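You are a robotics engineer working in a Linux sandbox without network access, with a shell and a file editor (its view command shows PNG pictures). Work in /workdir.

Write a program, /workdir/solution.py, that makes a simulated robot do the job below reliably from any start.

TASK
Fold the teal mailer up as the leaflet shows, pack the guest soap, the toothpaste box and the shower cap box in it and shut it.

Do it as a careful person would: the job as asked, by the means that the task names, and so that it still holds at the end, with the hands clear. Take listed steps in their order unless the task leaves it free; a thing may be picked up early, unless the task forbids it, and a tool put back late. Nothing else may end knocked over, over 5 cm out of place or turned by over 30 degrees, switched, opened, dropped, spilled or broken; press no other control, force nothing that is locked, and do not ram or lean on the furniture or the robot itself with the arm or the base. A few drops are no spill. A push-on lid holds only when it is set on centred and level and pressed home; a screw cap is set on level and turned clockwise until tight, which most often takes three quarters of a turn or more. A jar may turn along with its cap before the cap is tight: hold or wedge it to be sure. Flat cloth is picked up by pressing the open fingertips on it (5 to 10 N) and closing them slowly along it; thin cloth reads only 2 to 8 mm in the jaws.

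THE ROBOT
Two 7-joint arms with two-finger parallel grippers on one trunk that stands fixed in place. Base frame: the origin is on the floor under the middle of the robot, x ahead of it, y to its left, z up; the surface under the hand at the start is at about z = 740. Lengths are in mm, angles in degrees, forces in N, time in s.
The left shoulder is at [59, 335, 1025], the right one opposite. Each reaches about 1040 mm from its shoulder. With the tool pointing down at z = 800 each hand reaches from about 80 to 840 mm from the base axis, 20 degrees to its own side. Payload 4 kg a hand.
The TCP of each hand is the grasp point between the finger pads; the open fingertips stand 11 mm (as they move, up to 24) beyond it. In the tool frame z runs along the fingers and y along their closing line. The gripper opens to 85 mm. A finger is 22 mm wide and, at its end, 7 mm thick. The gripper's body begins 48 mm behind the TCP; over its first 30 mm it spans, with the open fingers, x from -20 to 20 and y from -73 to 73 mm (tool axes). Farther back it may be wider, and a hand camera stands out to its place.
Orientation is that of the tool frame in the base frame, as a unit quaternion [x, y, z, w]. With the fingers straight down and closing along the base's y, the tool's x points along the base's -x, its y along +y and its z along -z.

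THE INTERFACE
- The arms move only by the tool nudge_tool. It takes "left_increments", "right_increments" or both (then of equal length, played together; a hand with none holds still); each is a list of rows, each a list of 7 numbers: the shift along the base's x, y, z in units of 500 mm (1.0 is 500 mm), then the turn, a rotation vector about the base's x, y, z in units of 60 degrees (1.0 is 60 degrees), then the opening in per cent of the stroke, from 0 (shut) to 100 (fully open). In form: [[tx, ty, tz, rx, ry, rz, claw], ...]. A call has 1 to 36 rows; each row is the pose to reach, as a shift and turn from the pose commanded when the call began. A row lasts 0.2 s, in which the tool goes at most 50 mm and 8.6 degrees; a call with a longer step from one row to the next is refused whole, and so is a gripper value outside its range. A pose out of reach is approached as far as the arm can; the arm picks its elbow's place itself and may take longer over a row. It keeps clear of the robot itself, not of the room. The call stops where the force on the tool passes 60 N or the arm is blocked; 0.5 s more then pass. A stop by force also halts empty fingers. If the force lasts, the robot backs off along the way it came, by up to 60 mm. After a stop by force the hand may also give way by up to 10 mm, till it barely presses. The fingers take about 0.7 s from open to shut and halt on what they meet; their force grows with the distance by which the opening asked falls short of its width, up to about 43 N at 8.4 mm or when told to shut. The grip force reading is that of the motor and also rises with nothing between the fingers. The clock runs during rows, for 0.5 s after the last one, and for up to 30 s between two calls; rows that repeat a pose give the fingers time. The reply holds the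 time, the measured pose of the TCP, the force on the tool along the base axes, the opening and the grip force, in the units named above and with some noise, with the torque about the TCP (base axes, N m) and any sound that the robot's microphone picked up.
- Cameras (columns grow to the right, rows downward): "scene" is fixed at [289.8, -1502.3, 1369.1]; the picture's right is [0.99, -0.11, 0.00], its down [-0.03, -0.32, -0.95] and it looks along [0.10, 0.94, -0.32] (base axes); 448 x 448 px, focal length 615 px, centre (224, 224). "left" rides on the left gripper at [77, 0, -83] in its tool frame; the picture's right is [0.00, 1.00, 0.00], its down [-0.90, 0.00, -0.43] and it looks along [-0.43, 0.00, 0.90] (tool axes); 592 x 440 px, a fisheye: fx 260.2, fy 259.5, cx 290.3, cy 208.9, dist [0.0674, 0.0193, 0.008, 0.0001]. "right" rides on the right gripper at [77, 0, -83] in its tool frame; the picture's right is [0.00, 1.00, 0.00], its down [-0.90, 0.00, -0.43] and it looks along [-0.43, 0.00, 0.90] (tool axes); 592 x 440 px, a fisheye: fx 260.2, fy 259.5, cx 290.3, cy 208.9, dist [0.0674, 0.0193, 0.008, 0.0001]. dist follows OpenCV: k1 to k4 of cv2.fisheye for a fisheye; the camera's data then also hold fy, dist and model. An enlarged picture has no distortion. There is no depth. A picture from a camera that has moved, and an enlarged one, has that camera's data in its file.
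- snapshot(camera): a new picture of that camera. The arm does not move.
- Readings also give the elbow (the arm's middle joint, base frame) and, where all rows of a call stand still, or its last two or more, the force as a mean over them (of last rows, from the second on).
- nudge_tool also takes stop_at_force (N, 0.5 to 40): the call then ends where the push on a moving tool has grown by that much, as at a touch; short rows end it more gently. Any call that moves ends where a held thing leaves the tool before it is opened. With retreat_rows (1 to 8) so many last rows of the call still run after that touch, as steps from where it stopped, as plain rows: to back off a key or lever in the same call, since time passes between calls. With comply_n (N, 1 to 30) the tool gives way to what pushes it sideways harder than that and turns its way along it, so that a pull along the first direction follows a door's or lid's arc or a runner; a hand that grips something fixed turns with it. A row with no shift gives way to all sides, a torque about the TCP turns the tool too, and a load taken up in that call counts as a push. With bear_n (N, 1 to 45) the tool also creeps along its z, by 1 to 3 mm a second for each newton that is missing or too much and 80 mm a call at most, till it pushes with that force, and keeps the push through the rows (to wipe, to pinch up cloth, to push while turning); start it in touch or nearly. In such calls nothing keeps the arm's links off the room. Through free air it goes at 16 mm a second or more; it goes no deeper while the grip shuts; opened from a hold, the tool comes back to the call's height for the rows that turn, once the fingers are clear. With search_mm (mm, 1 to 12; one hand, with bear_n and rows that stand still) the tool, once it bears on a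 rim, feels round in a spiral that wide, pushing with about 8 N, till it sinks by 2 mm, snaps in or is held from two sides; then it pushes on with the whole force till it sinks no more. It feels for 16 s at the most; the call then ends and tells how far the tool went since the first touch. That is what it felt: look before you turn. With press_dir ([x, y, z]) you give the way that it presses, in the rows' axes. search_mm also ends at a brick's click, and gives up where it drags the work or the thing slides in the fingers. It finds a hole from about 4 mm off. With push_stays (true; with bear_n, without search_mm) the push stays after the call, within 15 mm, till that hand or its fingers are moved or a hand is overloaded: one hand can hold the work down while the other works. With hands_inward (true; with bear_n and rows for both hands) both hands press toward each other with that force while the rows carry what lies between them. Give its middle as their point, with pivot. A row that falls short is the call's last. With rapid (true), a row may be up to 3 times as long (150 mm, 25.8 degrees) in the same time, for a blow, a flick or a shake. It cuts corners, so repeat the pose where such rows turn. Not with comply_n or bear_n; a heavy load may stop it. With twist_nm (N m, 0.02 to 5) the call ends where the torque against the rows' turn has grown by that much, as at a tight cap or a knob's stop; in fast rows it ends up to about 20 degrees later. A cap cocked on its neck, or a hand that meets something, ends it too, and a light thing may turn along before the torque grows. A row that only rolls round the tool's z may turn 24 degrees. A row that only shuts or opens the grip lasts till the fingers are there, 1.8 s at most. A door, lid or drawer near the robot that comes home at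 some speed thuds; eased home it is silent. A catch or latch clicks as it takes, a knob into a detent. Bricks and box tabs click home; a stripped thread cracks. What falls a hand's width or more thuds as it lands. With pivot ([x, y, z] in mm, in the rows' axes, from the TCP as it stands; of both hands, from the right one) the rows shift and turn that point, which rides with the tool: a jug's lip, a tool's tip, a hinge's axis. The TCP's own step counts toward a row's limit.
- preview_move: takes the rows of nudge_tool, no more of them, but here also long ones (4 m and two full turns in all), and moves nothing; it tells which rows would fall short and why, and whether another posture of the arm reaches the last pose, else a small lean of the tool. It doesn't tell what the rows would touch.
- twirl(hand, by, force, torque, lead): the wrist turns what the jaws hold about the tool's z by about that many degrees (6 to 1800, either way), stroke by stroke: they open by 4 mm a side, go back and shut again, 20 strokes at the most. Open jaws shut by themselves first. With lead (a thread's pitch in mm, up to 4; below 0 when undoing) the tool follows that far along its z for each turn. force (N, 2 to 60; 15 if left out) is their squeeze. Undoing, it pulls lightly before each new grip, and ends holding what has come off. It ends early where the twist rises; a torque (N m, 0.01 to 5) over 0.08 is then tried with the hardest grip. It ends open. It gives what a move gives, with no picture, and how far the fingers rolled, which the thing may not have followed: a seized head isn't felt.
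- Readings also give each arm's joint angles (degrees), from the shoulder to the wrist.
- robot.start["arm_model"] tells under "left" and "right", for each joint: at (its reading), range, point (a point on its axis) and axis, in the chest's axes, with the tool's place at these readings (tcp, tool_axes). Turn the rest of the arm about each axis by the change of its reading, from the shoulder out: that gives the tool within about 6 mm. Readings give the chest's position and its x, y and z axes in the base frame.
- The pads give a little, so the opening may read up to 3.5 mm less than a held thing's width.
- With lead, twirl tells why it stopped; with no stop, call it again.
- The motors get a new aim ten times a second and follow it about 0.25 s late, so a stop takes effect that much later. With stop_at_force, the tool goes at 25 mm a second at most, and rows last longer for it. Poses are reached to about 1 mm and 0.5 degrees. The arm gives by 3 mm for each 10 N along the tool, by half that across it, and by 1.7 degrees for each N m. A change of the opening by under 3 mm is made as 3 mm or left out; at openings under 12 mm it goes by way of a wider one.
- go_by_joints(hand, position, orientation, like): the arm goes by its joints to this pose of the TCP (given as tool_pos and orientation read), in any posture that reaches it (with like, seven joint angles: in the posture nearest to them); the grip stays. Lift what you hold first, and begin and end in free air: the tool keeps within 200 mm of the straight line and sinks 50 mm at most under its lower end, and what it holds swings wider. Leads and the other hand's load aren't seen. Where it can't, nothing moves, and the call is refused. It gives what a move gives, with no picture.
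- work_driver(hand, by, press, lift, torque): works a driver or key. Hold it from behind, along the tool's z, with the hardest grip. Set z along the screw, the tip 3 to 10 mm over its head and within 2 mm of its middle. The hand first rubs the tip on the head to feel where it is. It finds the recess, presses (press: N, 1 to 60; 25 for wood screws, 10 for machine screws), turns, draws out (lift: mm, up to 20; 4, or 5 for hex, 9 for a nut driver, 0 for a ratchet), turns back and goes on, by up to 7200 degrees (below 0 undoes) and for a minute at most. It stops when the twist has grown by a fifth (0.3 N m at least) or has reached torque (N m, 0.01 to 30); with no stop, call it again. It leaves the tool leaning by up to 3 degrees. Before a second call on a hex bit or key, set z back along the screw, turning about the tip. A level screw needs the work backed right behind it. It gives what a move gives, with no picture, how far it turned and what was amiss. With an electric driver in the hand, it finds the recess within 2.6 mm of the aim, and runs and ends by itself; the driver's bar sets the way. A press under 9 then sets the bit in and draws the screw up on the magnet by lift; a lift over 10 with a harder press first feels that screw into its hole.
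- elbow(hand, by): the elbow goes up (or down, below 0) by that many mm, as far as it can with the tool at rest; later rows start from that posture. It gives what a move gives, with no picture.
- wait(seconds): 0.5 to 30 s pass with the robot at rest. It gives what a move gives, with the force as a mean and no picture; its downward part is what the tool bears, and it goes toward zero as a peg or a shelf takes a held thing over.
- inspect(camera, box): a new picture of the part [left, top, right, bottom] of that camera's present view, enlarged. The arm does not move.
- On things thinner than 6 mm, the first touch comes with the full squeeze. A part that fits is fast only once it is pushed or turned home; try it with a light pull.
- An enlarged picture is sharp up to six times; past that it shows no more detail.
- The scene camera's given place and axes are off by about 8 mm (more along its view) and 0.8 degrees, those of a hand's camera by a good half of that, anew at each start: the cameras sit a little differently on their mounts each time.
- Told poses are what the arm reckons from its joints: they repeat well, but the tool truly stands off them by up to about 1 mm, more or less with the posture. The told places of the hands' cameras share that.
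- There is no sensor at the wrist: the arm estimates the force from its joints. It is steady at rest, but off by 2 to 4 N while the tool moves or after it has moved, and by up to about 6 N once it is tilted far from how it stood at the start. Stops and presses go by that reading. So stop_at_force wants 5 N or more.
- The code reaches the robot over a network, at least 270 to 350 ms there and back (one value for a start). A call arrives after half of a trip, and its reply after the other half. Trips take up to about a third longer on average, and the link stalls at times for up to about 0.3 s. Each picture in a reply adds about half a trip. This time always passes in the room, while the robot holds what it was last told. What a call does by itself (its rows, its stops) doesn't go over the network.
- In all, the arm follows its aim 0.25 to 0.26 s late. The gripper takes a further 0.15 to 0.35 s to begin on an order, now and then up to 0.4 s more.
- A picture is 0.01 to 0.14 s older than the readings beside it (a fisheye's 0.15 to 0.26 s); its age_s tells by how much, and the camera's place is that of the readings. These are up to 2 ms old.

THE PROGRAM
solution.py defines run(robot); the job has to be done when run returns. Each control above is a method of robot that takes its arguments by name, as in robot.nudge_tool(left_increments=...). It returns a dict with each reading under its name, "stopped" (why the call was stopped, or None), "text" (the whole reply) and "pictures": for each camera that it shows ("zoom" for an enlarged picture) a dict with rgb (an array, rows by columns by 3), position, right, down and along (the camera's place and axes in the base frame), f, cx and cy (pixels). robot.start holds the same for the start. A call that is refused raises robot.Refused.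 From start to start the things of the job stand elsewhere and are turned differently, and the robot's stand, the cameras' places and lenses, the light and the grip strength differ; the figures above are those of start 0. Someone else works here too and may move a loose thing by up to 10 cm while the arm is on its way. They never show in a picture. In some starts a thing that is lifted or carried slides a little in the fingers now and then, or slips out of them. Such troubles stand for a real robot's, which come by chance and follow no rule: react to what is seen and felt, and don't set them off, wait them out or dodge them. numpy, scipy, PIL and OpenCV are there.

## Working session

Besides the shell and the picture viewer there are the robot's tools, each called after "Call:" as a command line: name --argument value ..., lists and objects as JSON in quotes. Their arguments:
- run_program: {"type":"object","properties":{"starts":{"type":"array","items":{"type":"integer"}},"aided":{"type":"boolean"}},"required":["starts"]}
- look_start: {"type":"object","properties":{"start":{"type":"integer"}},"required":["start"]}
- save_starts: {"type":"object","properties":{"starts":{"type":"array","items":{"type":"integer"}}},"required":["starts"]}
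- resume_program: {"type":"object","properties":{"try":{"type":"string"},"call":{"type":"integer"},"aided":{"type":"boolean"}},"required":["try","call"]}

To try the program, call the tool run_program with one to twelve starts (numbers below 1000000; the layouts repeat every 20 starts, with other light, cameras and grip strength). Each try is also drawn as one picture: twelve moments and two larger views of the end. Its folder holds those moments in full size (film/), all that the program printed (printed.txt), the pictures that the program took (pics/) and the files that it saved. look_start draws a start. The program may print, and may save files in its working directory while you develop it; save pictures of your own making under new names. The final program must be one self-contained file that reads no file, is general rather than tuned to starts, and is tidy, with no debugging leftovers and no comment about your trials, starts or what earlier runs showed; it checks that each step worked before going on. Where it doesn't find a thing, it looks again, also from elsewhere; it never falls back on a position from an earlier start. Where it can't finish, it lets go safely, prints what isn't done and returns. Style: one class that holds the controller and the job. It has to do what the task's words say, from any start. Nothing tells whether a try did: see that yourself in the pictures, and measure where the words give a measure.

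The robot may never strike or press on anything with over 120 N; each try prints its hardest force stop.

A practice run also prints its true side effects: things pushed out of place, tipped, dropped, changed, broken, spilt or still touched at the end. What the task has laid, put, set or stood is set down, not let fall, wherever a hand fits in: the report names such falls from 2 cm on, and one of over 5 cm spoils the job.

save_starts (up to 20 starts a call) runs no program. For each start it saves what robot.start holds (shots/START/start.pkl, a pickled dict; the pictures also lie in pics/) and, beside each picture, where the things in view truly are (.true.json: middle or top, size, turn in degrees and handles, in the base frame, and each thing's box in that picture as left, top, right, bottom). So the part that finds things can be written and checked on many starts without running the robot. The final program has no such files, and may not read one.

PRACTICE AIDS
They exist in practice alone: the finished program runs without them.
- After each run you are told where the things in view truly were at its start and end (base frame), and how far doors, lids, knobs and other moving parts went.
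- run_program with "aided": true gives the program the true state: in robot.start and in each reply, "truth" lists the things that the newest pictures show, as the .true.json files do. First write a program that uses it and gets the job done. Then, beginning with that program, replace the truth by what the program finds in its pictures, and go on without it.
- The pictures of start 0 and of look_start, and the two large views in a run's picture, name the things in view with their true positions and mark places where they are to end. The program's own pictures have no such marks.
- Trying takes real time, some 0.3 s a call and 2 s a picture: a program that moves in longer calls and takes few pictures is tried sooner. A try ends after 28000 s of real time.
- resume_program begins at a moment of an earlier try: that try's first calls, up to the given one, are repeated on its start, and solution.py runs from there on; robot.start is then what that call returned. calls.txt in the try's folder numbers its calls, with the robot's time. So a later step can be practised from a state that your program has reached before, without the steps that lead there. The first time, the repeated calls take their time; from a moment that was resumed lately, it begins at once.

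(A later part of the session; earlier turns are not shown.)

View /workdir/pics/m_scene1.png

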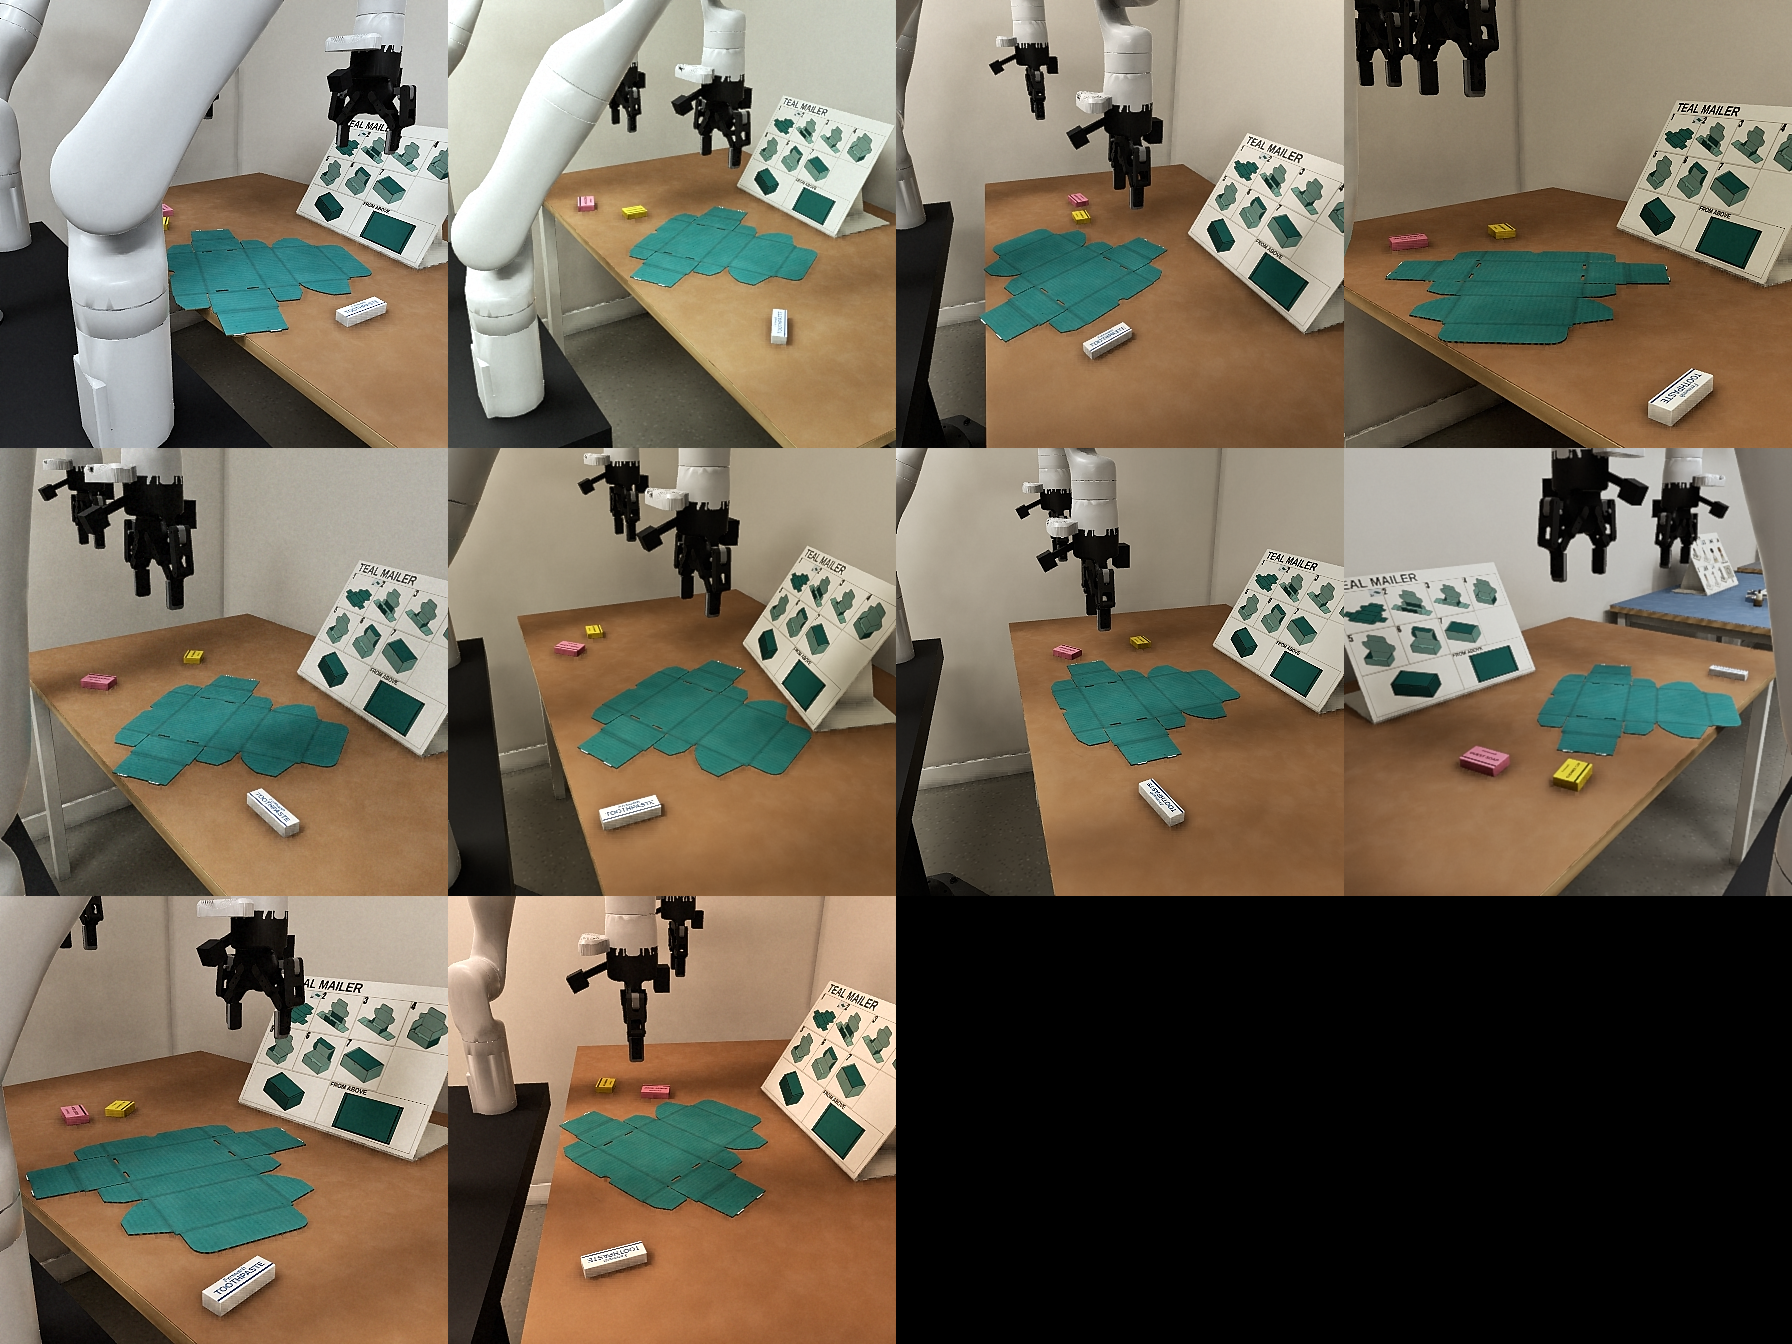

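```bash
mkdir -p /workdir/dev; cd /workdir; cat > dev/base.py <<'EOF'
import numpy as np, cv2, pickle, time
from scipy.spatial.transform import Rotation as Rot, Slerp
from PIL import Image

def Rz(a): return Rot.from_euler('z', a, degrees=True).as_matrix()
def Ry(a): return Rot.from_euler('y', a, degrees=True).as_matrix()
def Rx(a): return Rot.from_euler('x', a, degrees=True).as_matrix()
DOWN = np.diag([-1., 1., -1.])
A = lambda *v: np.array(v, float)

class Base:
    def __init__(self, robot):
        self.r = robot
        self.s = robot.start
        self.cmd = {}
        self.sync()
        self.claw = {h: min(100., max(0., self.s[h + '_width'] / 85 * 100)) for h in ('left', 'right')}
        for h in self.claw:
            if self.claw[h] < 6: self.claw[h] = 0
    def pose(self, h):
        return np.array(self.s[h + '_tool_pos'], float), Rot.from_quat(self.s[h + '_orientation']).as_matrix()
    def sync(self, hands=('left', 'right')):
        for h in hands: self.cmd[h] = self.pose(h)
    def force(self, h): return np.array(self.s[h + '_wrist_force'], float)
    def play(self, tracks, **kw):
        """tracks: hand -> list of (p, R, claw)"""
        n = max(len(t) for t in tracks.values())
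        tracks = {h: list(t) + [t[-1]] * (n - len(t)) for h, t in tracks.items()}
        for i in range(0, n, 36):
            args = {}
            for h, t in tracks.items():
                p0, R0 = self.cmd[h]
                args[h + '_increments'] = [[float(x) for x in np.r_[(p - p0) / 500, Rot.from_matrix(R @ R0.T).as_rotvec(degrees=True) / 60, c]] for p, R, c in t[i:i + 36]]
            self.s = self.r.nudge_tool(**args, **kw)
            for h, t in tracks.items():
                p, R, c = t[i:i + 36][-1]
                self.cmd[h] = (p, R); self.claw[h] = c
            if self.s['stopped'] or 'bear_n' in kw or 'comply_n' in kw:
                self.sync(tracks)
            if self.s['stopped']:
                print('  stopped:', self.s['stopped'])
                return False
        return True
    def line(self, a, b, v=40, w=8, n=None):
        (p0, R0, c0), (p1, R1, c1) = a, b
        rv = Rot.from_matrix(R1 @ R0.T).as_rotvec(degrees=True)
        n = n or int(max(1, np.ceil(np.linalg.norm(p1 - p0) / v), np.ceil(np.linalg.norm(rv) / w)))
        return [(p0 + (p1 - p0) * k / n, Rot.from_rotvec(rv * k / n, degrees=True).as_matrix() @ R0, c1) for k in range(1, n + 1)]
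    def now(self, h): return (*self.cmd[h], self.claw[h])
    def path(self, h, pts, v=40, w=8):
        cur = self.now(h); out = []
        for q in pts:
            q = tuple(q) + (None,) * (3 - len(q))
            q = tuple(cur[i] if q[i] is None else q[i] for i in range(3))
            q = (np.array(q[0], float), q[1], q[2])
            out += self.line(cur, q, v, w); cur = q
        return out
    def go(self, h, p=None, R=None, c=None, v=40, w=8, **kw):
        return self.play({h: self.path(h, [(p, R, c)], v, w)}, **kw)
    def keep(self, name, pic):
        Image.fromarray(np.asarray(pic['rgb']).astype(np.uint8)).save(name + '.png')
        pickle.dump(pic, open(name + '.pkl', 'wb'))
    def snap(self, cam, name=None):
        s = self.r.snapshot(camera=cam); self.last = s
        if name: self.keep(name, s['pictures'][cam])
        return s['pictures'][cam]
    def zoom(self, cam, box, name=None):
        s = self.r.inspect(camera=cam, box=[int(b) for b in box]); self.last = s
        if name: self.keep(name, s['pictures']['zoom'])
        return s['pictures']['zoom']
EOF
cat > dev/e1.py <<'EOF'
def run(robot):
    b = Base(robot)
    print([m for m in dir(robot) if not m.startswith('_')])
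    b.zoom('scene', [270, 70, 448, 248], 'leaf_scene')
    b.zoom('scene', [170, 0, 340, 170], 'grip_scene')
    t=time.time()
    # camera straight down over the blank
    R = Ry(25.3) @ DOWN
    b.go('left', [435, 400, 1080])
    print(b.s['text'], b.s.keys(), b.s['pictures'].keys(), time.time()-t)
    cam = A(660, -180, 1150)
    b.go('right', cam - R @ A(77, 0, -83), R)
    print(b.s['text'], b.s.get('truth'))
    b.snap('right', 'top')
    b.zoom('right', [130, 50, 450, 370], 'topz')
    cam = A(600, -185, 1020)
    for i,(x,y) in enumerate([(560,-60),(580,-310),(700,-80),(720,-270),(830,-160),(570,-185)]):
        b.go('right', A(x+20,y,1020) - R @ A(77, 0, -83), R)
        b.r.wait(seconds=0.5)
        b.zoom('right', [170, 70, 410, 310], 'part%d'%i)
    R = Ry(-25) @ DOWN
    b.go('right', A(700,-120,1130) - R @ A(77, 0, -83), R)
    b.r.wait(seconds=0.5)
    b.snap('right', 'leaf')
    b.zoom('right', [140, 60, 440, 360], 'leafz')
    for i,(x,y) in enumerate([(150,140),(290,140),(150,230),(290,230)]):
        b.zoom('right', [x, y, x+140, y+120], 'leafz%d'%i)
EOF
cat dev/base.py dev/e1.py > solution.py
```

```text
(no output)
```

Call:
run_program --starts '[4]' --aided true

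```text
start 4: the program ran to its end; ended at 43 s after 32 calls; force stops 0; side effects: none; picture: runs/002_start4/film.png
truly, at the start (base frame, mm): teal mailer middle [602.0, -185.0, 741.0], turned -83.0 degrees; guest soap middle [533.0, 344.0, 749.0], turned 64.0 degrees; teal mailer inside top [606.0, -185.0, 743.0], turned -83.0 degrees; toothpaste box middle [502.0, -446.0, 749.0], turned 69.0 degrees; shower cap box middle [413.0, 278.0, 748.0], turned 58.0 degrees; teal mailer right front ear middle [533.0, -314.0, 741.0], turned to -0.0 degrees (shut 90.0, open 0.0); teal mailer front wall middle [517.0, -196.0, 741.0], turned to 0.0 degrees (shut 90.0, open 0.0); teal mailer right outer wall middle [618.0, -315.0, 741.0], turned to -0.0 degrees (shut 90.0, open 0.0); teal mailer right wall top middle [622.0, -349.0, 741.0], turned to 0.0 degrees (shut 90.0, open 0.0); teal mailer right inner wall middle [626.0, -383.0, 741.0], turned to 0.0 degrees (shut 90.0, open 0.0); teal mailer left front ear middle [504.0, -77.0, 741.0], turned to -0.0 degrees (shut 90.0, open 0.0); teal mailer left inner wall middle [578.0, 12.0, 741.0], turned to 0.0 degrees (shut 90.0, open 0.0); teal mailer right back ear middle [701.0, -293.0, 741.0], turned to 0.0 degrees (shut 90.0, open 0.0); teal mailer back wall middle [688.0, -175.0, 741.0], turned to -0.0 degrees (shut 90.0, open 0.0); teal mailer left wall top middle [583.0, -22.0, 741.0], turned to 0.0 degrees (shut 90.0, open 0.0); teal mailer left outer wall middle [587.0, -56.0, 741.0], turned to -0.0 degrees (shut 90.0, open 0.0)
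truly, at the end (base frame, mm): teal mailer middle [602.0, -185.0, 741.0], turned -83.0 degrees; guest soap middle [533.0, 344.0, 749.0], turned 64.0 degrees; teal mailer inside top [606.0, -185.0, 743.0], turned -83.0 degrees; toothpaste box middle [502.0, -446.0, 749.0], turned 69.0 degrees; shower cap box middle [413.0, 278.0, 748.0], turned 58.0 degrees; teal mailer right outer wall middle [618.0, -315.0, 741.0], turned to -0.0 degrees (shut 90.0, open 0.0); teal mailer right wall top middle [622.0, -349.0, 741.0], turned to 0.0 degrees (shut 90.0, open 0.0); teal mailer right front ear middle [533.0, -314.0, 741.0], turned to -0.0 degrees (shut 90.0, open 0.0); teal mailer right back ear middle [701.0, -293.0, 741.0], turned to 0.0 degrees (shut 90.0, open 0.0); teal mailer right inner wall middle [626.0, -383.0, 741.0], turned to 0.0 degrees (shut 90.0, open 0.0); teal mailer front wall middle [517.0, -196.0, 741.0], turned to 0.0 degrees (shut 90.0, open 0.0); teal mailer back wall middle [688.0, -175.0, 741.0], turned to -0.0 degrees (shut 90.0, open 0.0); teal mailer right lid wing middle [785.0, -274.0, 741.0], turned to 0.0 degrees (shut 90.0, open 0.0); teal mailer lid middle [772.0, -165.0, 741.0], turned to -0.0 degrees (shut 90.0, open 0.0); teal mailer left outer wall middle [587.0, -56.0, 741.0], turned to -0.0 degrees (shut 90.0, open 0.0); teal mailer left front ear middle [504.0, -77.0, 741.0], turned to -0.0 degrees (shut 90.0, open 0.0)
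truly, parts that move: teal mailer right front ear turns from 90 (shut) to 0 (open) degrees: -0 at the start, -0 to -0 on the way, -0 at the end; teal mailer front wall turns from 90 (shut) to 0 (open) degrees: 0 at the start, 0 to 0 on the way, 0 at the end; teal mailer right outer wall turns from 90 (shut) to 0 (open) degrees: -0 at the start, -0 to -0 on the way, -0 at the end; teal mailer right wall top turns from 90 (shut) to 0 (open) degrees: 0 at the start, 0 to 0 on the way, 0 at the end; teal mailer right inner wall turns from 90 (shut) to 0 (open) degrees: 0 at the start, 0 to 0 on the way, 0 at the end; teal mailer left front ear turns from 90 (shut) to 0 (open) degrees: -0 at the start, -0 to -0 on the way, -0 at the end; teal mailer left inner wall turns from 90 (shut) to 0 (open) degrees: 0 at the start, 0 to 0 on the way, 0 at the end; teal mailer right back ear turns from 90 (shut) to 0 (open) degrees: 0 at the start, 0 to 0 on the way, 0 at the end
, 'size': [88.0, 26.0, 18.0], 'yaw': 69.0, 'tilt': 0, 'foot_top_z': [740.0, 758.0]}, {'name': 'shower cap box', 'centre': [413.0, 278.0, 748.0], 'size': [56.0, 42.0, 17.0], 'yaw': 58.0, 'tilt': 0, 'foot_top_z': [740.0, 757.0]}, {'name': 'teal mailer front wall', 'centre': [517.0, -196.0, 741.0], 'moves': 'turns', 'axis': [-0.12, 0.99, 0.0], 'pivot': [548.0, -192.0, 741.0], 'now': 0.0, 'shut_open': [90.0, 0.0]}, {'name': 'teal mailer back wall', 'centre': [688.0, -175.0, 741.0], 'moves': 'turns', 'axis': [0.12, -0.99, 0.0], 'pivot': [656.0, -179.0, 741.0], 'now': -0.0, 'shut_open': [90.0, 0.0]}, {'name': 'teal mailer right outer wall', 'centre': [618.0, -315.0, 741.0], 'moves': 'turns', 'axis': [-0.99, -0.12, 0.0], 'pivot': [614.0, -283.0, 741.0], 'now': -0.0, 'shut_open': [90.0, 0.0]}, {'name': 'teal mailer right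 front ear', 'centre': [533.0, -314.0, 741.0], 'handles': [[539.0, -332.0, 741.0]], 'moves': 'turns', 'axis': [-0.99, -0.12, 0.0], 'pivot': [528.0, -290.0, 741.0], 'now': -0.0, 'shut_open': [90.0, 0.0]}, {'name': 'teal mailer right back ear', 'centre': [701.0, -293.0, 741.0], 'handles': [[699.0, -312.0, 741.0]], 'moves': 'turns', 'axis': [-0.99, -0.12, 0.0], 'pivot': [700.0, -269.0, 741.0], 'now': 0.0, 'shut_open': [90.0, 0.0]}, {'name': 'teal mailer right wall top', 'centre': [622.0, -349.0, 741.0], 'moves': 'turns', 'axis': [-0.99, -0.12, 0.0], 'pivot': [622.0, -346.0, 741.0], 'now': 0.0, 'shut_open': [90.0, 0.0]}, {'name': 'teal mailer right inner wall', 'centre': [626.0, -383.0, 741.0], 'handles': [[629.0, -406.0, 741.0]], 'moves': 'turns', 'axis': [-0.99, -0.12, 0.0], 'pivot': [622.0, -352.0, 741.0], 'now': 0.0, 'shut_open': [90.0, 0.0]}, {'name': 'teal mailer left outer wall', 'centre': [587.0, -56.0, 741.0], 'moves': 'turns', 'axis': [0.99, 0.12, 0.0], 'pivot': [591.0, -88.0, 741.0], 'now': -0.0, 'shut_open': [90.0, 0.0]}, {'name': 'teal mailer lid', 'centre': [772.0, -165.0, 741.0], 'moves': 'turns', 'axis': [0.12, -0.99, 0.0], 'pivot': [719.0, -171.0, 741.0], 'now': -0.0, 'shut_open': [90.0, 0.0]}, {'name': 'teal mailer left front ear', 'centre': [504.0, -77.0, 741.0], 'handles': [[506.0, -59.0, 741.0]], 'moves': 'turns', 'axis': [0.99, 0.12, 0.0], 'pivot': [505.0, -102.0, 741.0], 'now': -0.0, 'shut_open': [90.0, 0.0]}, {'name': 'teal mailer left back ear', 'centre': [672.0, -57.0, 741.0], 'handles': [[666.0, -39.0, 741.0]], 'moves': 'turns', 'axis': [0.99, 0.12, 0.0], 'pivot': [677.0, -81.0, 741.0], 'now': 0.0, 'shut_open': [90.0, 0.0]}]
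```

```bash
cd /workdir/runs/002_start4; ls . film pics; cut -c1-300 printed.txt | head -30; cat calls.txt | cut -c1-200 | head; python3 -c "
from PIL import Image
import glob
for f in sorted(glob.glob('*.png')+glob.glob('film/*.png')[:2]): print(f, Image.open(f).size)"
```

```text
.:
calls.txt
film
film.png
grip_scene.pkl
grip_scene.png
leaf.pkl
leaf.png
leaf_scene.pkl
leaf_scene.png
leafz.pkl
leafz.png
leafz0.pkl
leafz0.png
leafz1.pkl
leafz1.png
leafz2.pkl
leafz2.png
leafz3.pkl
leafz3.png
part0.pkl
part0.png
part1.pkl
part1.png
part2.pkl
part2.png
part3.pkl
part3.png
part4.pkl
part4.png
part5.pkl
part5.png
pics
printed.txt
solution.py
top.pkl
top.png
topz.pkl
topz.png

film:
00_0s.png
01_6s.png
02_6s.png
03_14s.png
04_20s.png
05_20s.png
06_25s.png
07_25s.png
08_33s.png
09_39s.png
10_39s.png
11_43s.png

pics:
000_left.json
000_left.png
000_right.json
000_right.png
000_scene.json
000_scene.png
001_zoom.json
001_zoom.png
002_zoom.json
002_zoom.png
006_right.json
006_right.png
007_zoom.json
007_zoom.png
010_zoom.json
010_zoom.png
014_zoom.json
014_zoom.png
018_zoom.json
018_zoom.png
022_zoom.json
022_zoom.png
025_zoom.json
025_zoom.png
029_zoom.json
029_zoom.png
033_right.json
033_right.png
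034_zoom.json
034_zoom.png
035_zoom.json
035_zoom.png
036_zoom.json
036_zoom.png
037_zoom.json
037_zoom.png
038_zoom.json
038_zoom.png
['Refused', 'start']
time: 3.3
left_tool_pos: [435.1, 399.5, 1081.2]
left_orientation: [0.0, 1.0, -0.001, 0.002]
left_wrist_force: [-1.1, 0.0, 0.9]
left_torque: [0.03, -0.2, -0.06]
left_width: 85.3
left_grip_force: 0.0
left_joint angles: [-54.1, 17.3, -58.1, 88.1, 14.6, 82.6, 175.3]
left_elbow: [124.0, 432.0, 1428.1]
right_tool_pos: [460.7, -288.5, 1054.8]
right_orientation: [0.0, 1.0, 0.0, 0.001]
right_wrist_force: [-0.6, -0.6, 0.1]
right_torque: [-0.05, 0.02, 0.01]
right_width: 85.3
right_grip_force: 0.0
right_joint angles: [-42.8, 35.2, -83.8, 88.2, 35.0, 87.8, 139.0]
right_elbow: [227.1, -499.1, 1372.0]
left joints allow a turn about the tool's z of: [40.0, -360.0]
chest position: [0.0, -0.0, 1025.0]
chest axes: [[1.0, 0.0, 0.0], [0.0, 1.0, 0.0], [0.0, 0.0, 1.0]] dict_keys(['stopped', 'text', 'time', 'left_tool_pos', 'left_orientation', 'left_wrist_force', 'left_torque', 'left_width', 'left_grip_force', 'left_joint angles', 'left_elbow', 'right_tool_pos', 'right_orientation', 'right_wrist_force'
time: 6.4
left_tool_pos: [435.1, 400.0, 1081.0]
left_orientation: [-0.001, 1.0, 0.0, 0.0]
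left_wrist_force: [-0.4, -0.2, 0.9]
left_torque: [0.09, -0.06, 0.07]
left_width: 85.3
left_grip_force: 0.1
left_joint angles: [-53.8, 17.4, -57.8, 88.0, 14.8, 82.8, 175.2]
left_elbow: [124.0, 432.0, 1428.1]
1 0.2 s inspect
2 0.7 s inspect
3 3.3 s nudge_tool
4 6.4 s nudge_tool
5 6.7 s snapshot
6 7.3 s inspect
7 9.5 s nudge_tool
8 10.8 s wait
9 11.1 s inspect
10 14.4 s nudge_tool
film.png (1280, 1000)
film/02_6s.png (640, 400)
film/04_20s.png (640, 400)
grip_scene.png (448, 448)
leaf.png (592, 440)
leaf_scene.png (448, 448)
leafz.png (592, 592)
leafz0.png (592, 592)
leafz1.png (592, 592)
leafz2.png (592, 592)
leafz3.png (592, 592)
part0.png (592, 592)
part1.png (592, 592)
part2.png (592, 592)
part3.png (592, 592)
part4.png (592, 592)
part5.png (592, 592)
top.png (592, 440)
topz.png (592, 592)
```

View /workdir/runs/002_start4/film.png

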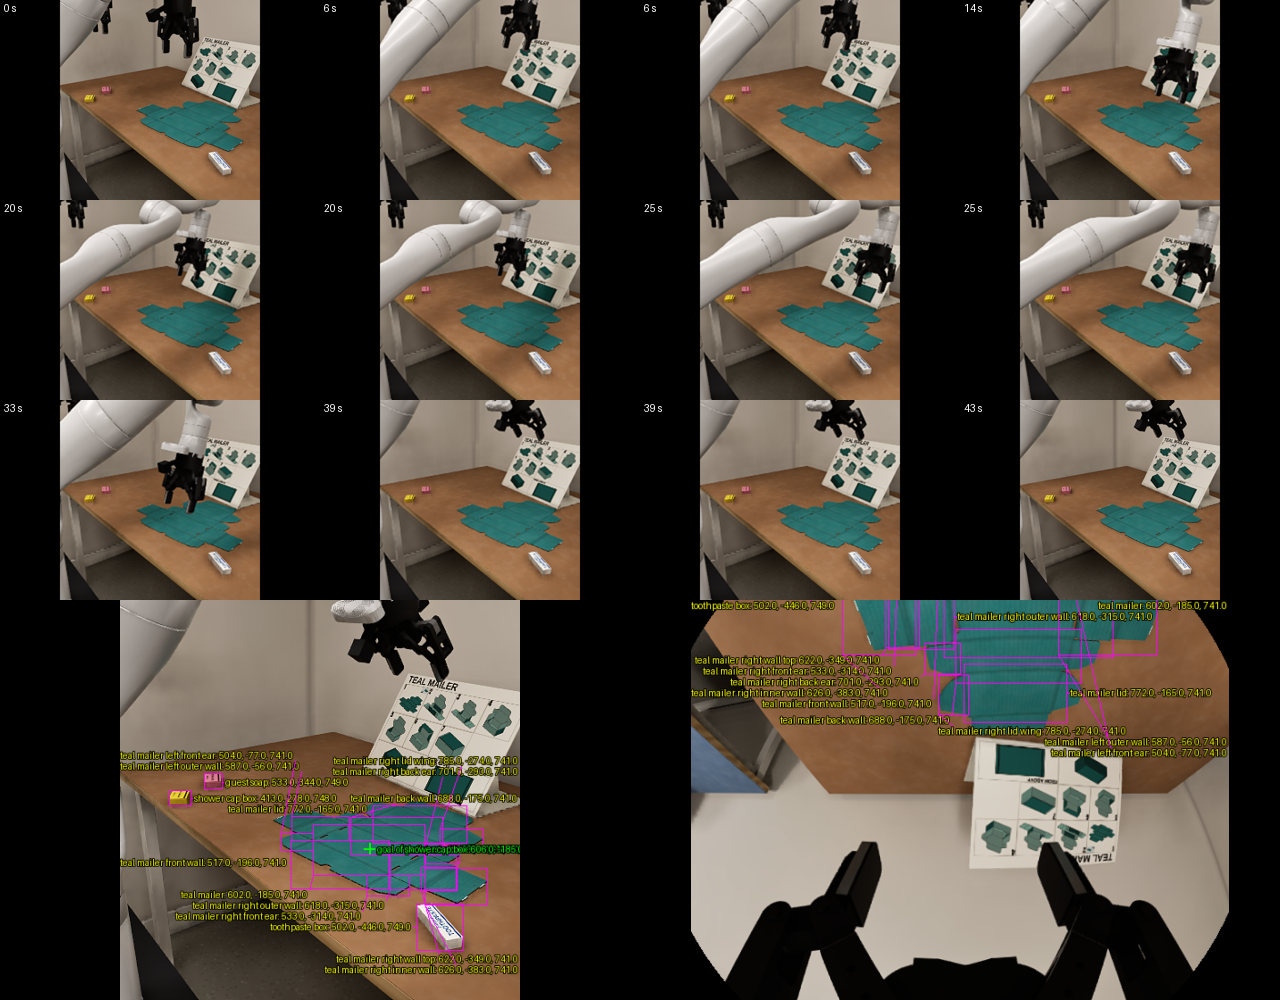

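```bash
cd /workdir/runs/002_start4; python3 -c "
from PIL import Image
M=Image.new('RGB',(1184+448,896))
M.paste(Image.open('leafz1.png').rotate(180).resize((896,896),Image.LANCZOS),(0,0))
M.paste(Image.open('leaf_scene.png').resize((736,736),Image.LANCZOS),(896,0))
M.save('/workdir/pics/a.png')
M=Image.new('RGB',(592*3,592*2))
for i in range(6): M.paste(Image.open(['part0','part1','part2','part3','part4','topz'][i]+'.png'),(i%3*592,i//3*592))
M.save('/workdir/pics/b.png')
"; cat pics/010_zoom.json
```

```text
{"position": [474.9, -100.4, 1018.4], "right": [0.0016, 1.0, 0.0011], "down": [0.9854, -0.0018, 0.1702], "along": [0.1702, 0.0008, -0.9854], "f": 558.8, "cx": 296.6, "cy": 347.4, "age_s": 0.179}
```

View /workdir/pics/a.png

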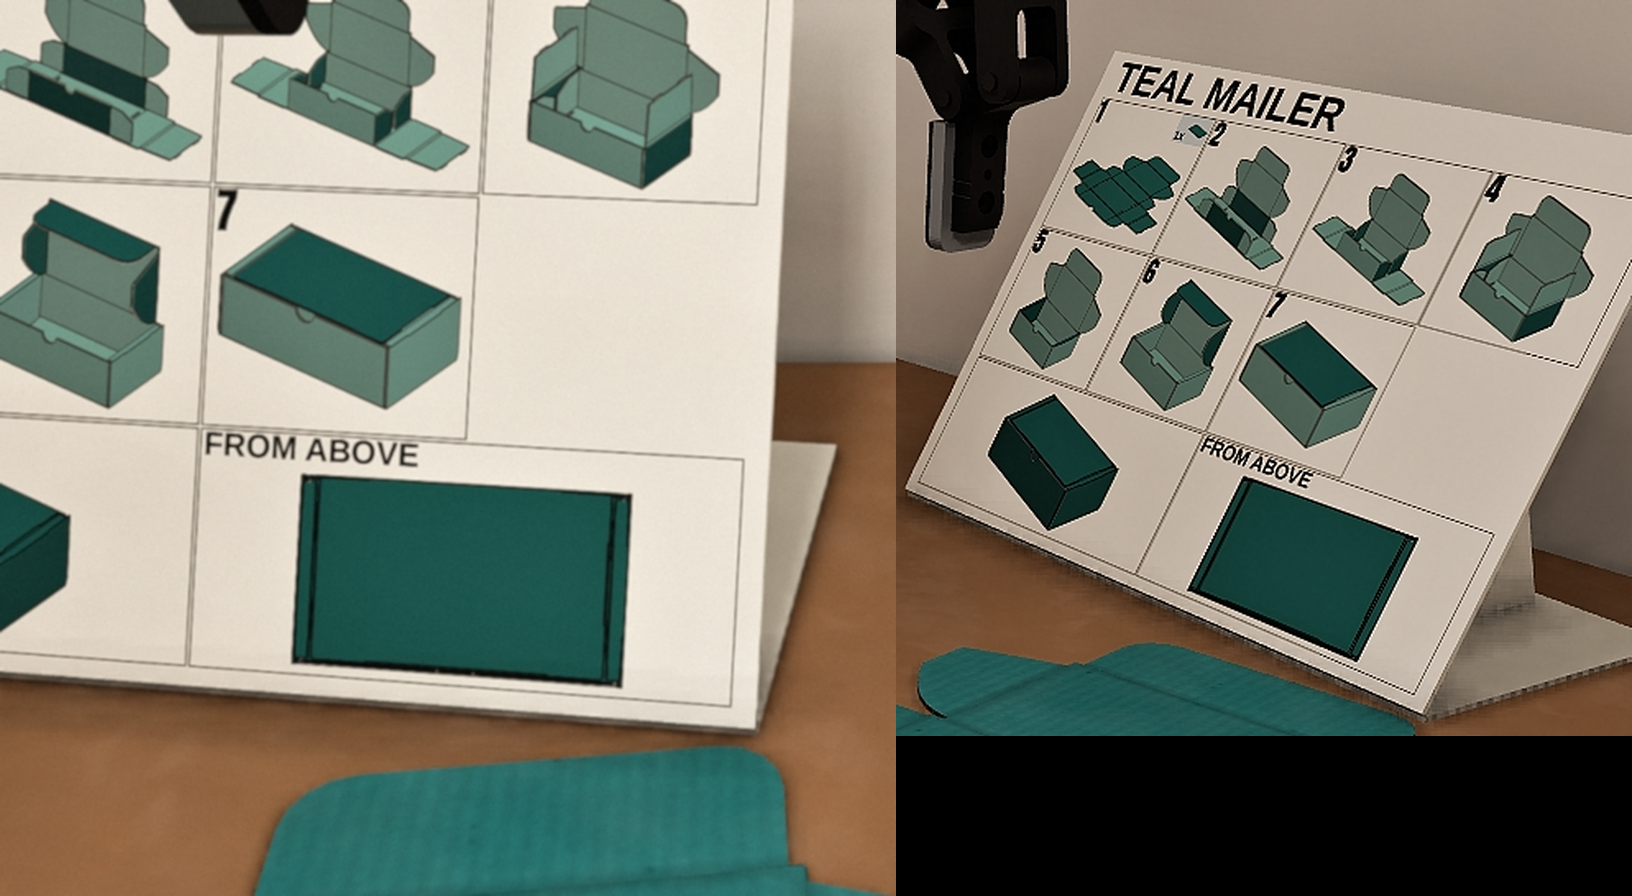

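View /workdir/pics/b.png

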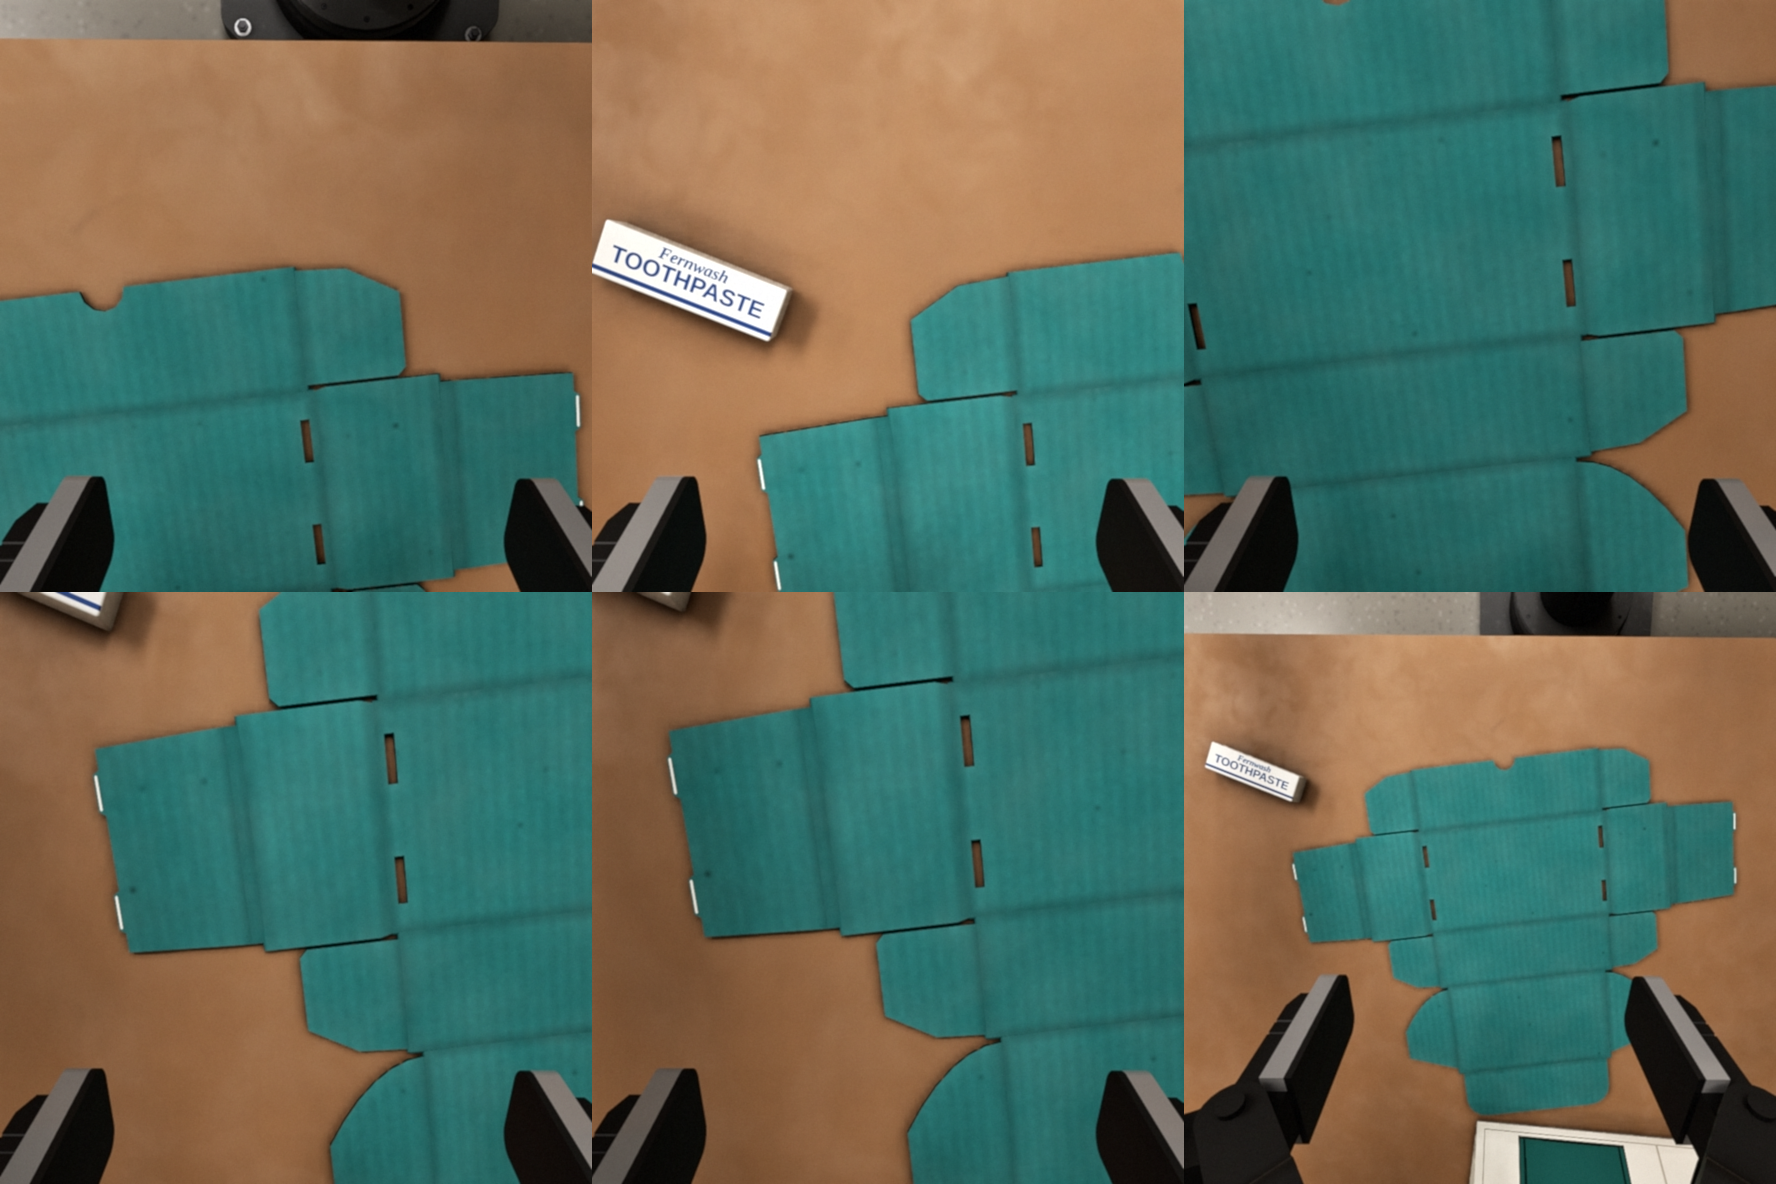

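```bash
cd /workdir; cat > dev/cam.py <<'EOF'
import numpy as np, cv2, pickle
def project(pic, P):
    d = np.asarray(P, float) - np.array(pic['position'])
    x, y, z = d @ np.array(pic['right']), d @ np.array(pic['down']), d @ np.array(pic['along'])
    if pic.get('model') == 'fisheye':
        r = np.hypot(x, y) + 1e-9; t = np.arctan2(r, z); k = pic['dist']
        s = t * (1 + k[0]*t**2 + k[1]*t**4 + k[2]*t**6 + k[3]*t**8) / r
    else:
        s = 1 / np.maximum(z, 1e-6)
    return np.stack([pic['cx'] + pic['f'] * x * s, pic['cy'] + pic.get('fy', pic['f']) * y * s], -1)
EOF
python3 - <<'EOF'
import sys; sys.path.insert(0,'/workdir/dev')
from cam import *
a=np.radians(-83.1); U=np.array([np.cos(a),np.sin(a),0]); V=np.array([-np.sin(a),np.cos(a),0]); O=np.array([602,-185.4,742.8])
S=3
u,v=np.meshgrid(np.arange(-250,250,1/S),np.arange(300,-130,-1/S))
P=O+u[...,None]*U+v[...,None]*V
pic=pickle.load(open('/workdir/runs/002_start4/topz.pkl','rb'))
q=project(pic,P).astype(np.float32)
im=cv2.remap(pic['rgb'],q[...,0]-.5,q[...,1]-.5,cv2.INTER_CUBIC)
g=im.copy()
for x in range(-240,250,20):
    cv2.line(g,((x+250)*S,0),((x+250)*S,2000),(255,255,255),1); cv2.putText(im,str(x),((x+250)*S-12,12),0,0.4,(255,255,0))
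for y in range(-120,300,20):
    cv2.line(g,(0,(300-y)*S),(2000,(300-y)*S),(255,255,255),1); cv2.putText(im,str(y),(0,(300-y)*S),0,0.4,(255,255,0))
im=(im*.8+g*.2).astype(np.uint8)
cv2.imwrite('/workdir/pics/a.png',im[...,::-1])
import json
# pivots in the mailer frame over all starts
D={}
for i in range(20):
    T={}
    for c in ['scene','right','left']:
        for t in json.load(open(f'/workdir/shots/{i}/pics/000_{c}.true.json'))['things']: T[t['name']]=t
    m=T['teal mailer']; a=np.radians(m['yaw']); R=np.array([[np.cos(a),np.sin(a)],[-np.sin(a),np.cos(a)]])
    for n,t in T.items():
        if 'pivot' in t:
            D.setdefault(n,[]).append(np.r_[R@(np.array(t['pivot'][:2])-m['centre'][:2]),R@(np.array(t['centre'][:2])-m['centre'][:2]),t['shut_open']])
for n in sorted(D): print(n,len(D[n]),np.mean(D[n],0).round(1))
EOF
```

```text
teal mailer back wall 18 [ 0.2 54.6  0.2 86.3 90.   0. ]
teal mailer front wall 13 [ -0.1 -54.5  -0.2 -85.7  90.    0. ]
teal mailer left back ear 6 [ -94.7   86.9 -119.1   84.8   90.     0. ]
teal mailer left front ear 17 [ -95.   -86.6 -119.   -84.2   90.     0. ]
teal mailer left inner wall 12 [-168.     0.5 -199.1    0.5   90.     0. ]
teal mailer left lid wing 9 [ -87.   168.6 -110.3  170.7   90.     0. ]
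teal mailer left outer wall 12 [-9.840e+01  1.000e-01 -1.302e+02  1.000e-01  9.000e+01  0.000e+00]
teal mailer left wall top 14 [-1.614e+02  1.000e-01 -1.650e+02  2.000e-01  9.000e+01  0.000e+00]
teal mailer lid 13 [  0.  117.6  -0.  170.6  90.    0. ]
teal mailer right back ear 16 [ 94.9  86.9 119.   84.6  90.    0. ]
teal mailer right front ear 14 [ 94.9 -86.7 119.  -84.5  90.    0. ]
teal mailer right inner wall 15 [168.   -0.2 199.2   0.   90.    0. ]
teal mailer right lid wing 14 [ 87.  168.8 110.3 170.7  90.    0. ]
teal mailer right outer wall 18 [9.830e+01 1.000e-01 1.301e+02 1.000e-01 9.000e+01 0.000e+00]
teal mailer right wall top 18 [1.613e+02 1.000e-01 1.648e+02 1.000e-01 9.000e+01 0.000e+00]
teal mailer tuck flap 11 [ -0.  223.4   0.4 251.4  90.    0. ]
```

View /workdir/pics/a.png

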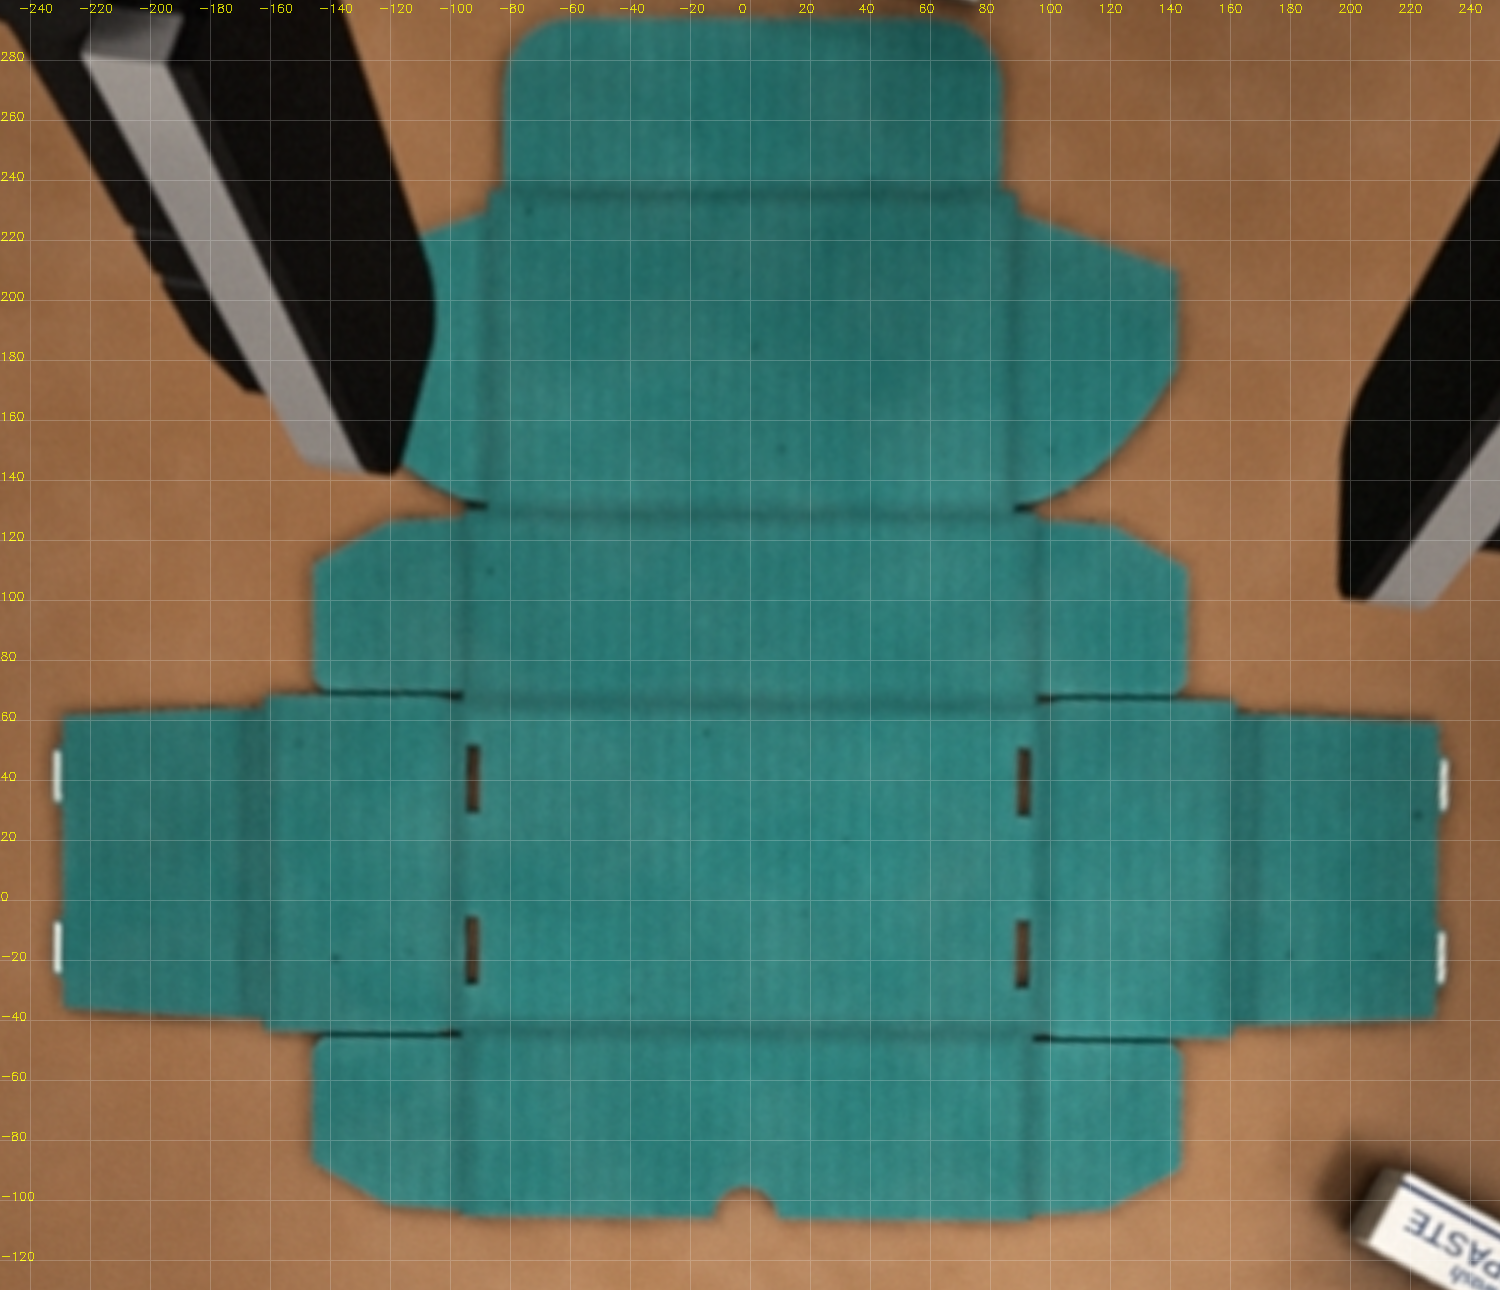

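```bash
cd /workdir; python3 - <<'EOF'
s=open('dev/base.py').read()
s=s.replace("""            if self.s['stopped'] or 'bear_n'""","""            for h in tracks:
                e = np.linalg.norm(self.pose(h)[0] - self.cmd[h][0])
                if e > 15 and not self.s['stopped']:
                    print('  FELL SHORT', h, round(e)); self.sync([h])
            if self.s['stopped'] or 'bear_n'""")
s+='''
    def truth(self):
        if not hasattr(self, 'T'): self.T = {}
        for t in self.T.values(): t['old'] = True
        for t in self.s.get('truth') or []: self.T[t['name']] = dict(t)
        return self.T
    def frame(self):
        m = self.truth()['teal mailer']
        self.O = A(m['centre'][0], m['centre'][1], 740); self.M = Rz(m['yaw'])
    def W(self, *p): return self.O + self.M @ np.array(p, float).ravel()
    def tip(self, p, R, c=0):
        R = self.M @ R
        return self.W(p) - ext(c) * R[:, 2], R, c
    def say(self, tag=''):
        T = self.truth(); out = '%s t=%.0f' % (tag, self.s['time'])
        if hasattr(self, 'O'):
            for h in ('left', 'right'):
                p, R = self.pose(h)
                q = self.M.T @ (p + ext(self.s[h + '_width'] / .85) * R[:, 2] - self.O)
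                out += ' %s%s F%s w%.0f' % (h[0].upper(), fmt(q, 1), fmt(self.M.T @ self.force(h)), self.s[h + '_width'])
        if T:
            m = T['teal mailer']
            out += ' M%s y%.0f t%s |' % (fmt(m['centre']), m['yaw'], m['tilt'])
            for n in sorted(T):
                if 'now' in T[n] and abs(T[n]['now']) > .5 and not T[n].get('old'):
                    out += ' %s=%.0f' % (''.join(w[0] for w in n.split()[2:]), T[n]['now'])
        for l in self.s['text'].split('\\n'):
            if 'sound' in l or 'heard' in l: out += ' ' + l
        print(out)
def fmt(v, d=0): return '(' + ','.join('%.*f' % (d, x) for x in v) + ')'
def ext(c):
    dy = 37 - (42.7 - min(c, 100) * .427)
    return 11 + np.sqrt(57.5 ** 2 - dy ** 2) - 44
'''
open('dev/base.py','w').write(s)
EOF
cat > dev/e2.py <<'EOF'
def run(robot):
    t0=time.time()
    b = Base(robot); b.frame(); b.say()
    D = Rz(90) @ DOWN   # mailer frame: camera toward -v, closing along u
    b.go('left', [450, 300, 1000], c=0)
    b.play({'right': b.path('right', [b.tip((0,0,60), D, 100), b.tip((0,0,12), D, 100)])}); b.say('above')
    for z in (5,4,3,2,1,0,-1):
        b.go('right', *b.tip((0,0,z), D, 100)); b.say('z%d'%z)
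    b.O = A(500,0,740); b.M = Rz(-90)
    b.go('right', *b.tip((0,0,-1), D, 100), v=15); b.say('dragged')
    b.go('right', *b.tip((0,0,60), D, 100)); b.say('up')
    b.frame()
    RR = Ry(0) @ Rz(90) @ D
    b.go('right', *b.tip((60,-130,60), RR, 0)); b.say('up')
    RL = Ry(-25) @ D
    b.play({'left': b.path('left', [b.tip((-40,20,60), RL), b.tip((-40,20,12), RL)])}); b.say('above')
    b.go('left', *b.tip((-40,20,1), RL), v=4); b.say('hold')
    b.go('right', *b.tip((60,-130,5), RR, 0)); b.say('dn')
    for z in (2,1,0,-1,0.7):
        b.go('right', *b.tip((60,-130,z), RR, 0)); b.say('z%.1f'%z)
    for v in (-127,-126,-125,-124,-123):
        b.go('right', *b.tip((60,v,.7), RR, 0)); b.say('v%d'%v)
    for a in (3,6,10,20,30,40,50,60):
        b.go('right', *b.tip((60,-54.5-7.5-61*np.cos(np.radians(a)),.7+61*np.sin(np.radians(a))), RR, 0), v=3); b.say('a%d'%a)
    b.zoom('scene',[100,130,360,390],'z1')
    b.go('right', *b.tip((60,-140,60), RR, 0), v=10); b.say('rel')
    print(time.time()-t0)
EOF
cat dev/base.py dev/e2.py > solution.py
```

```text
(no output)
```

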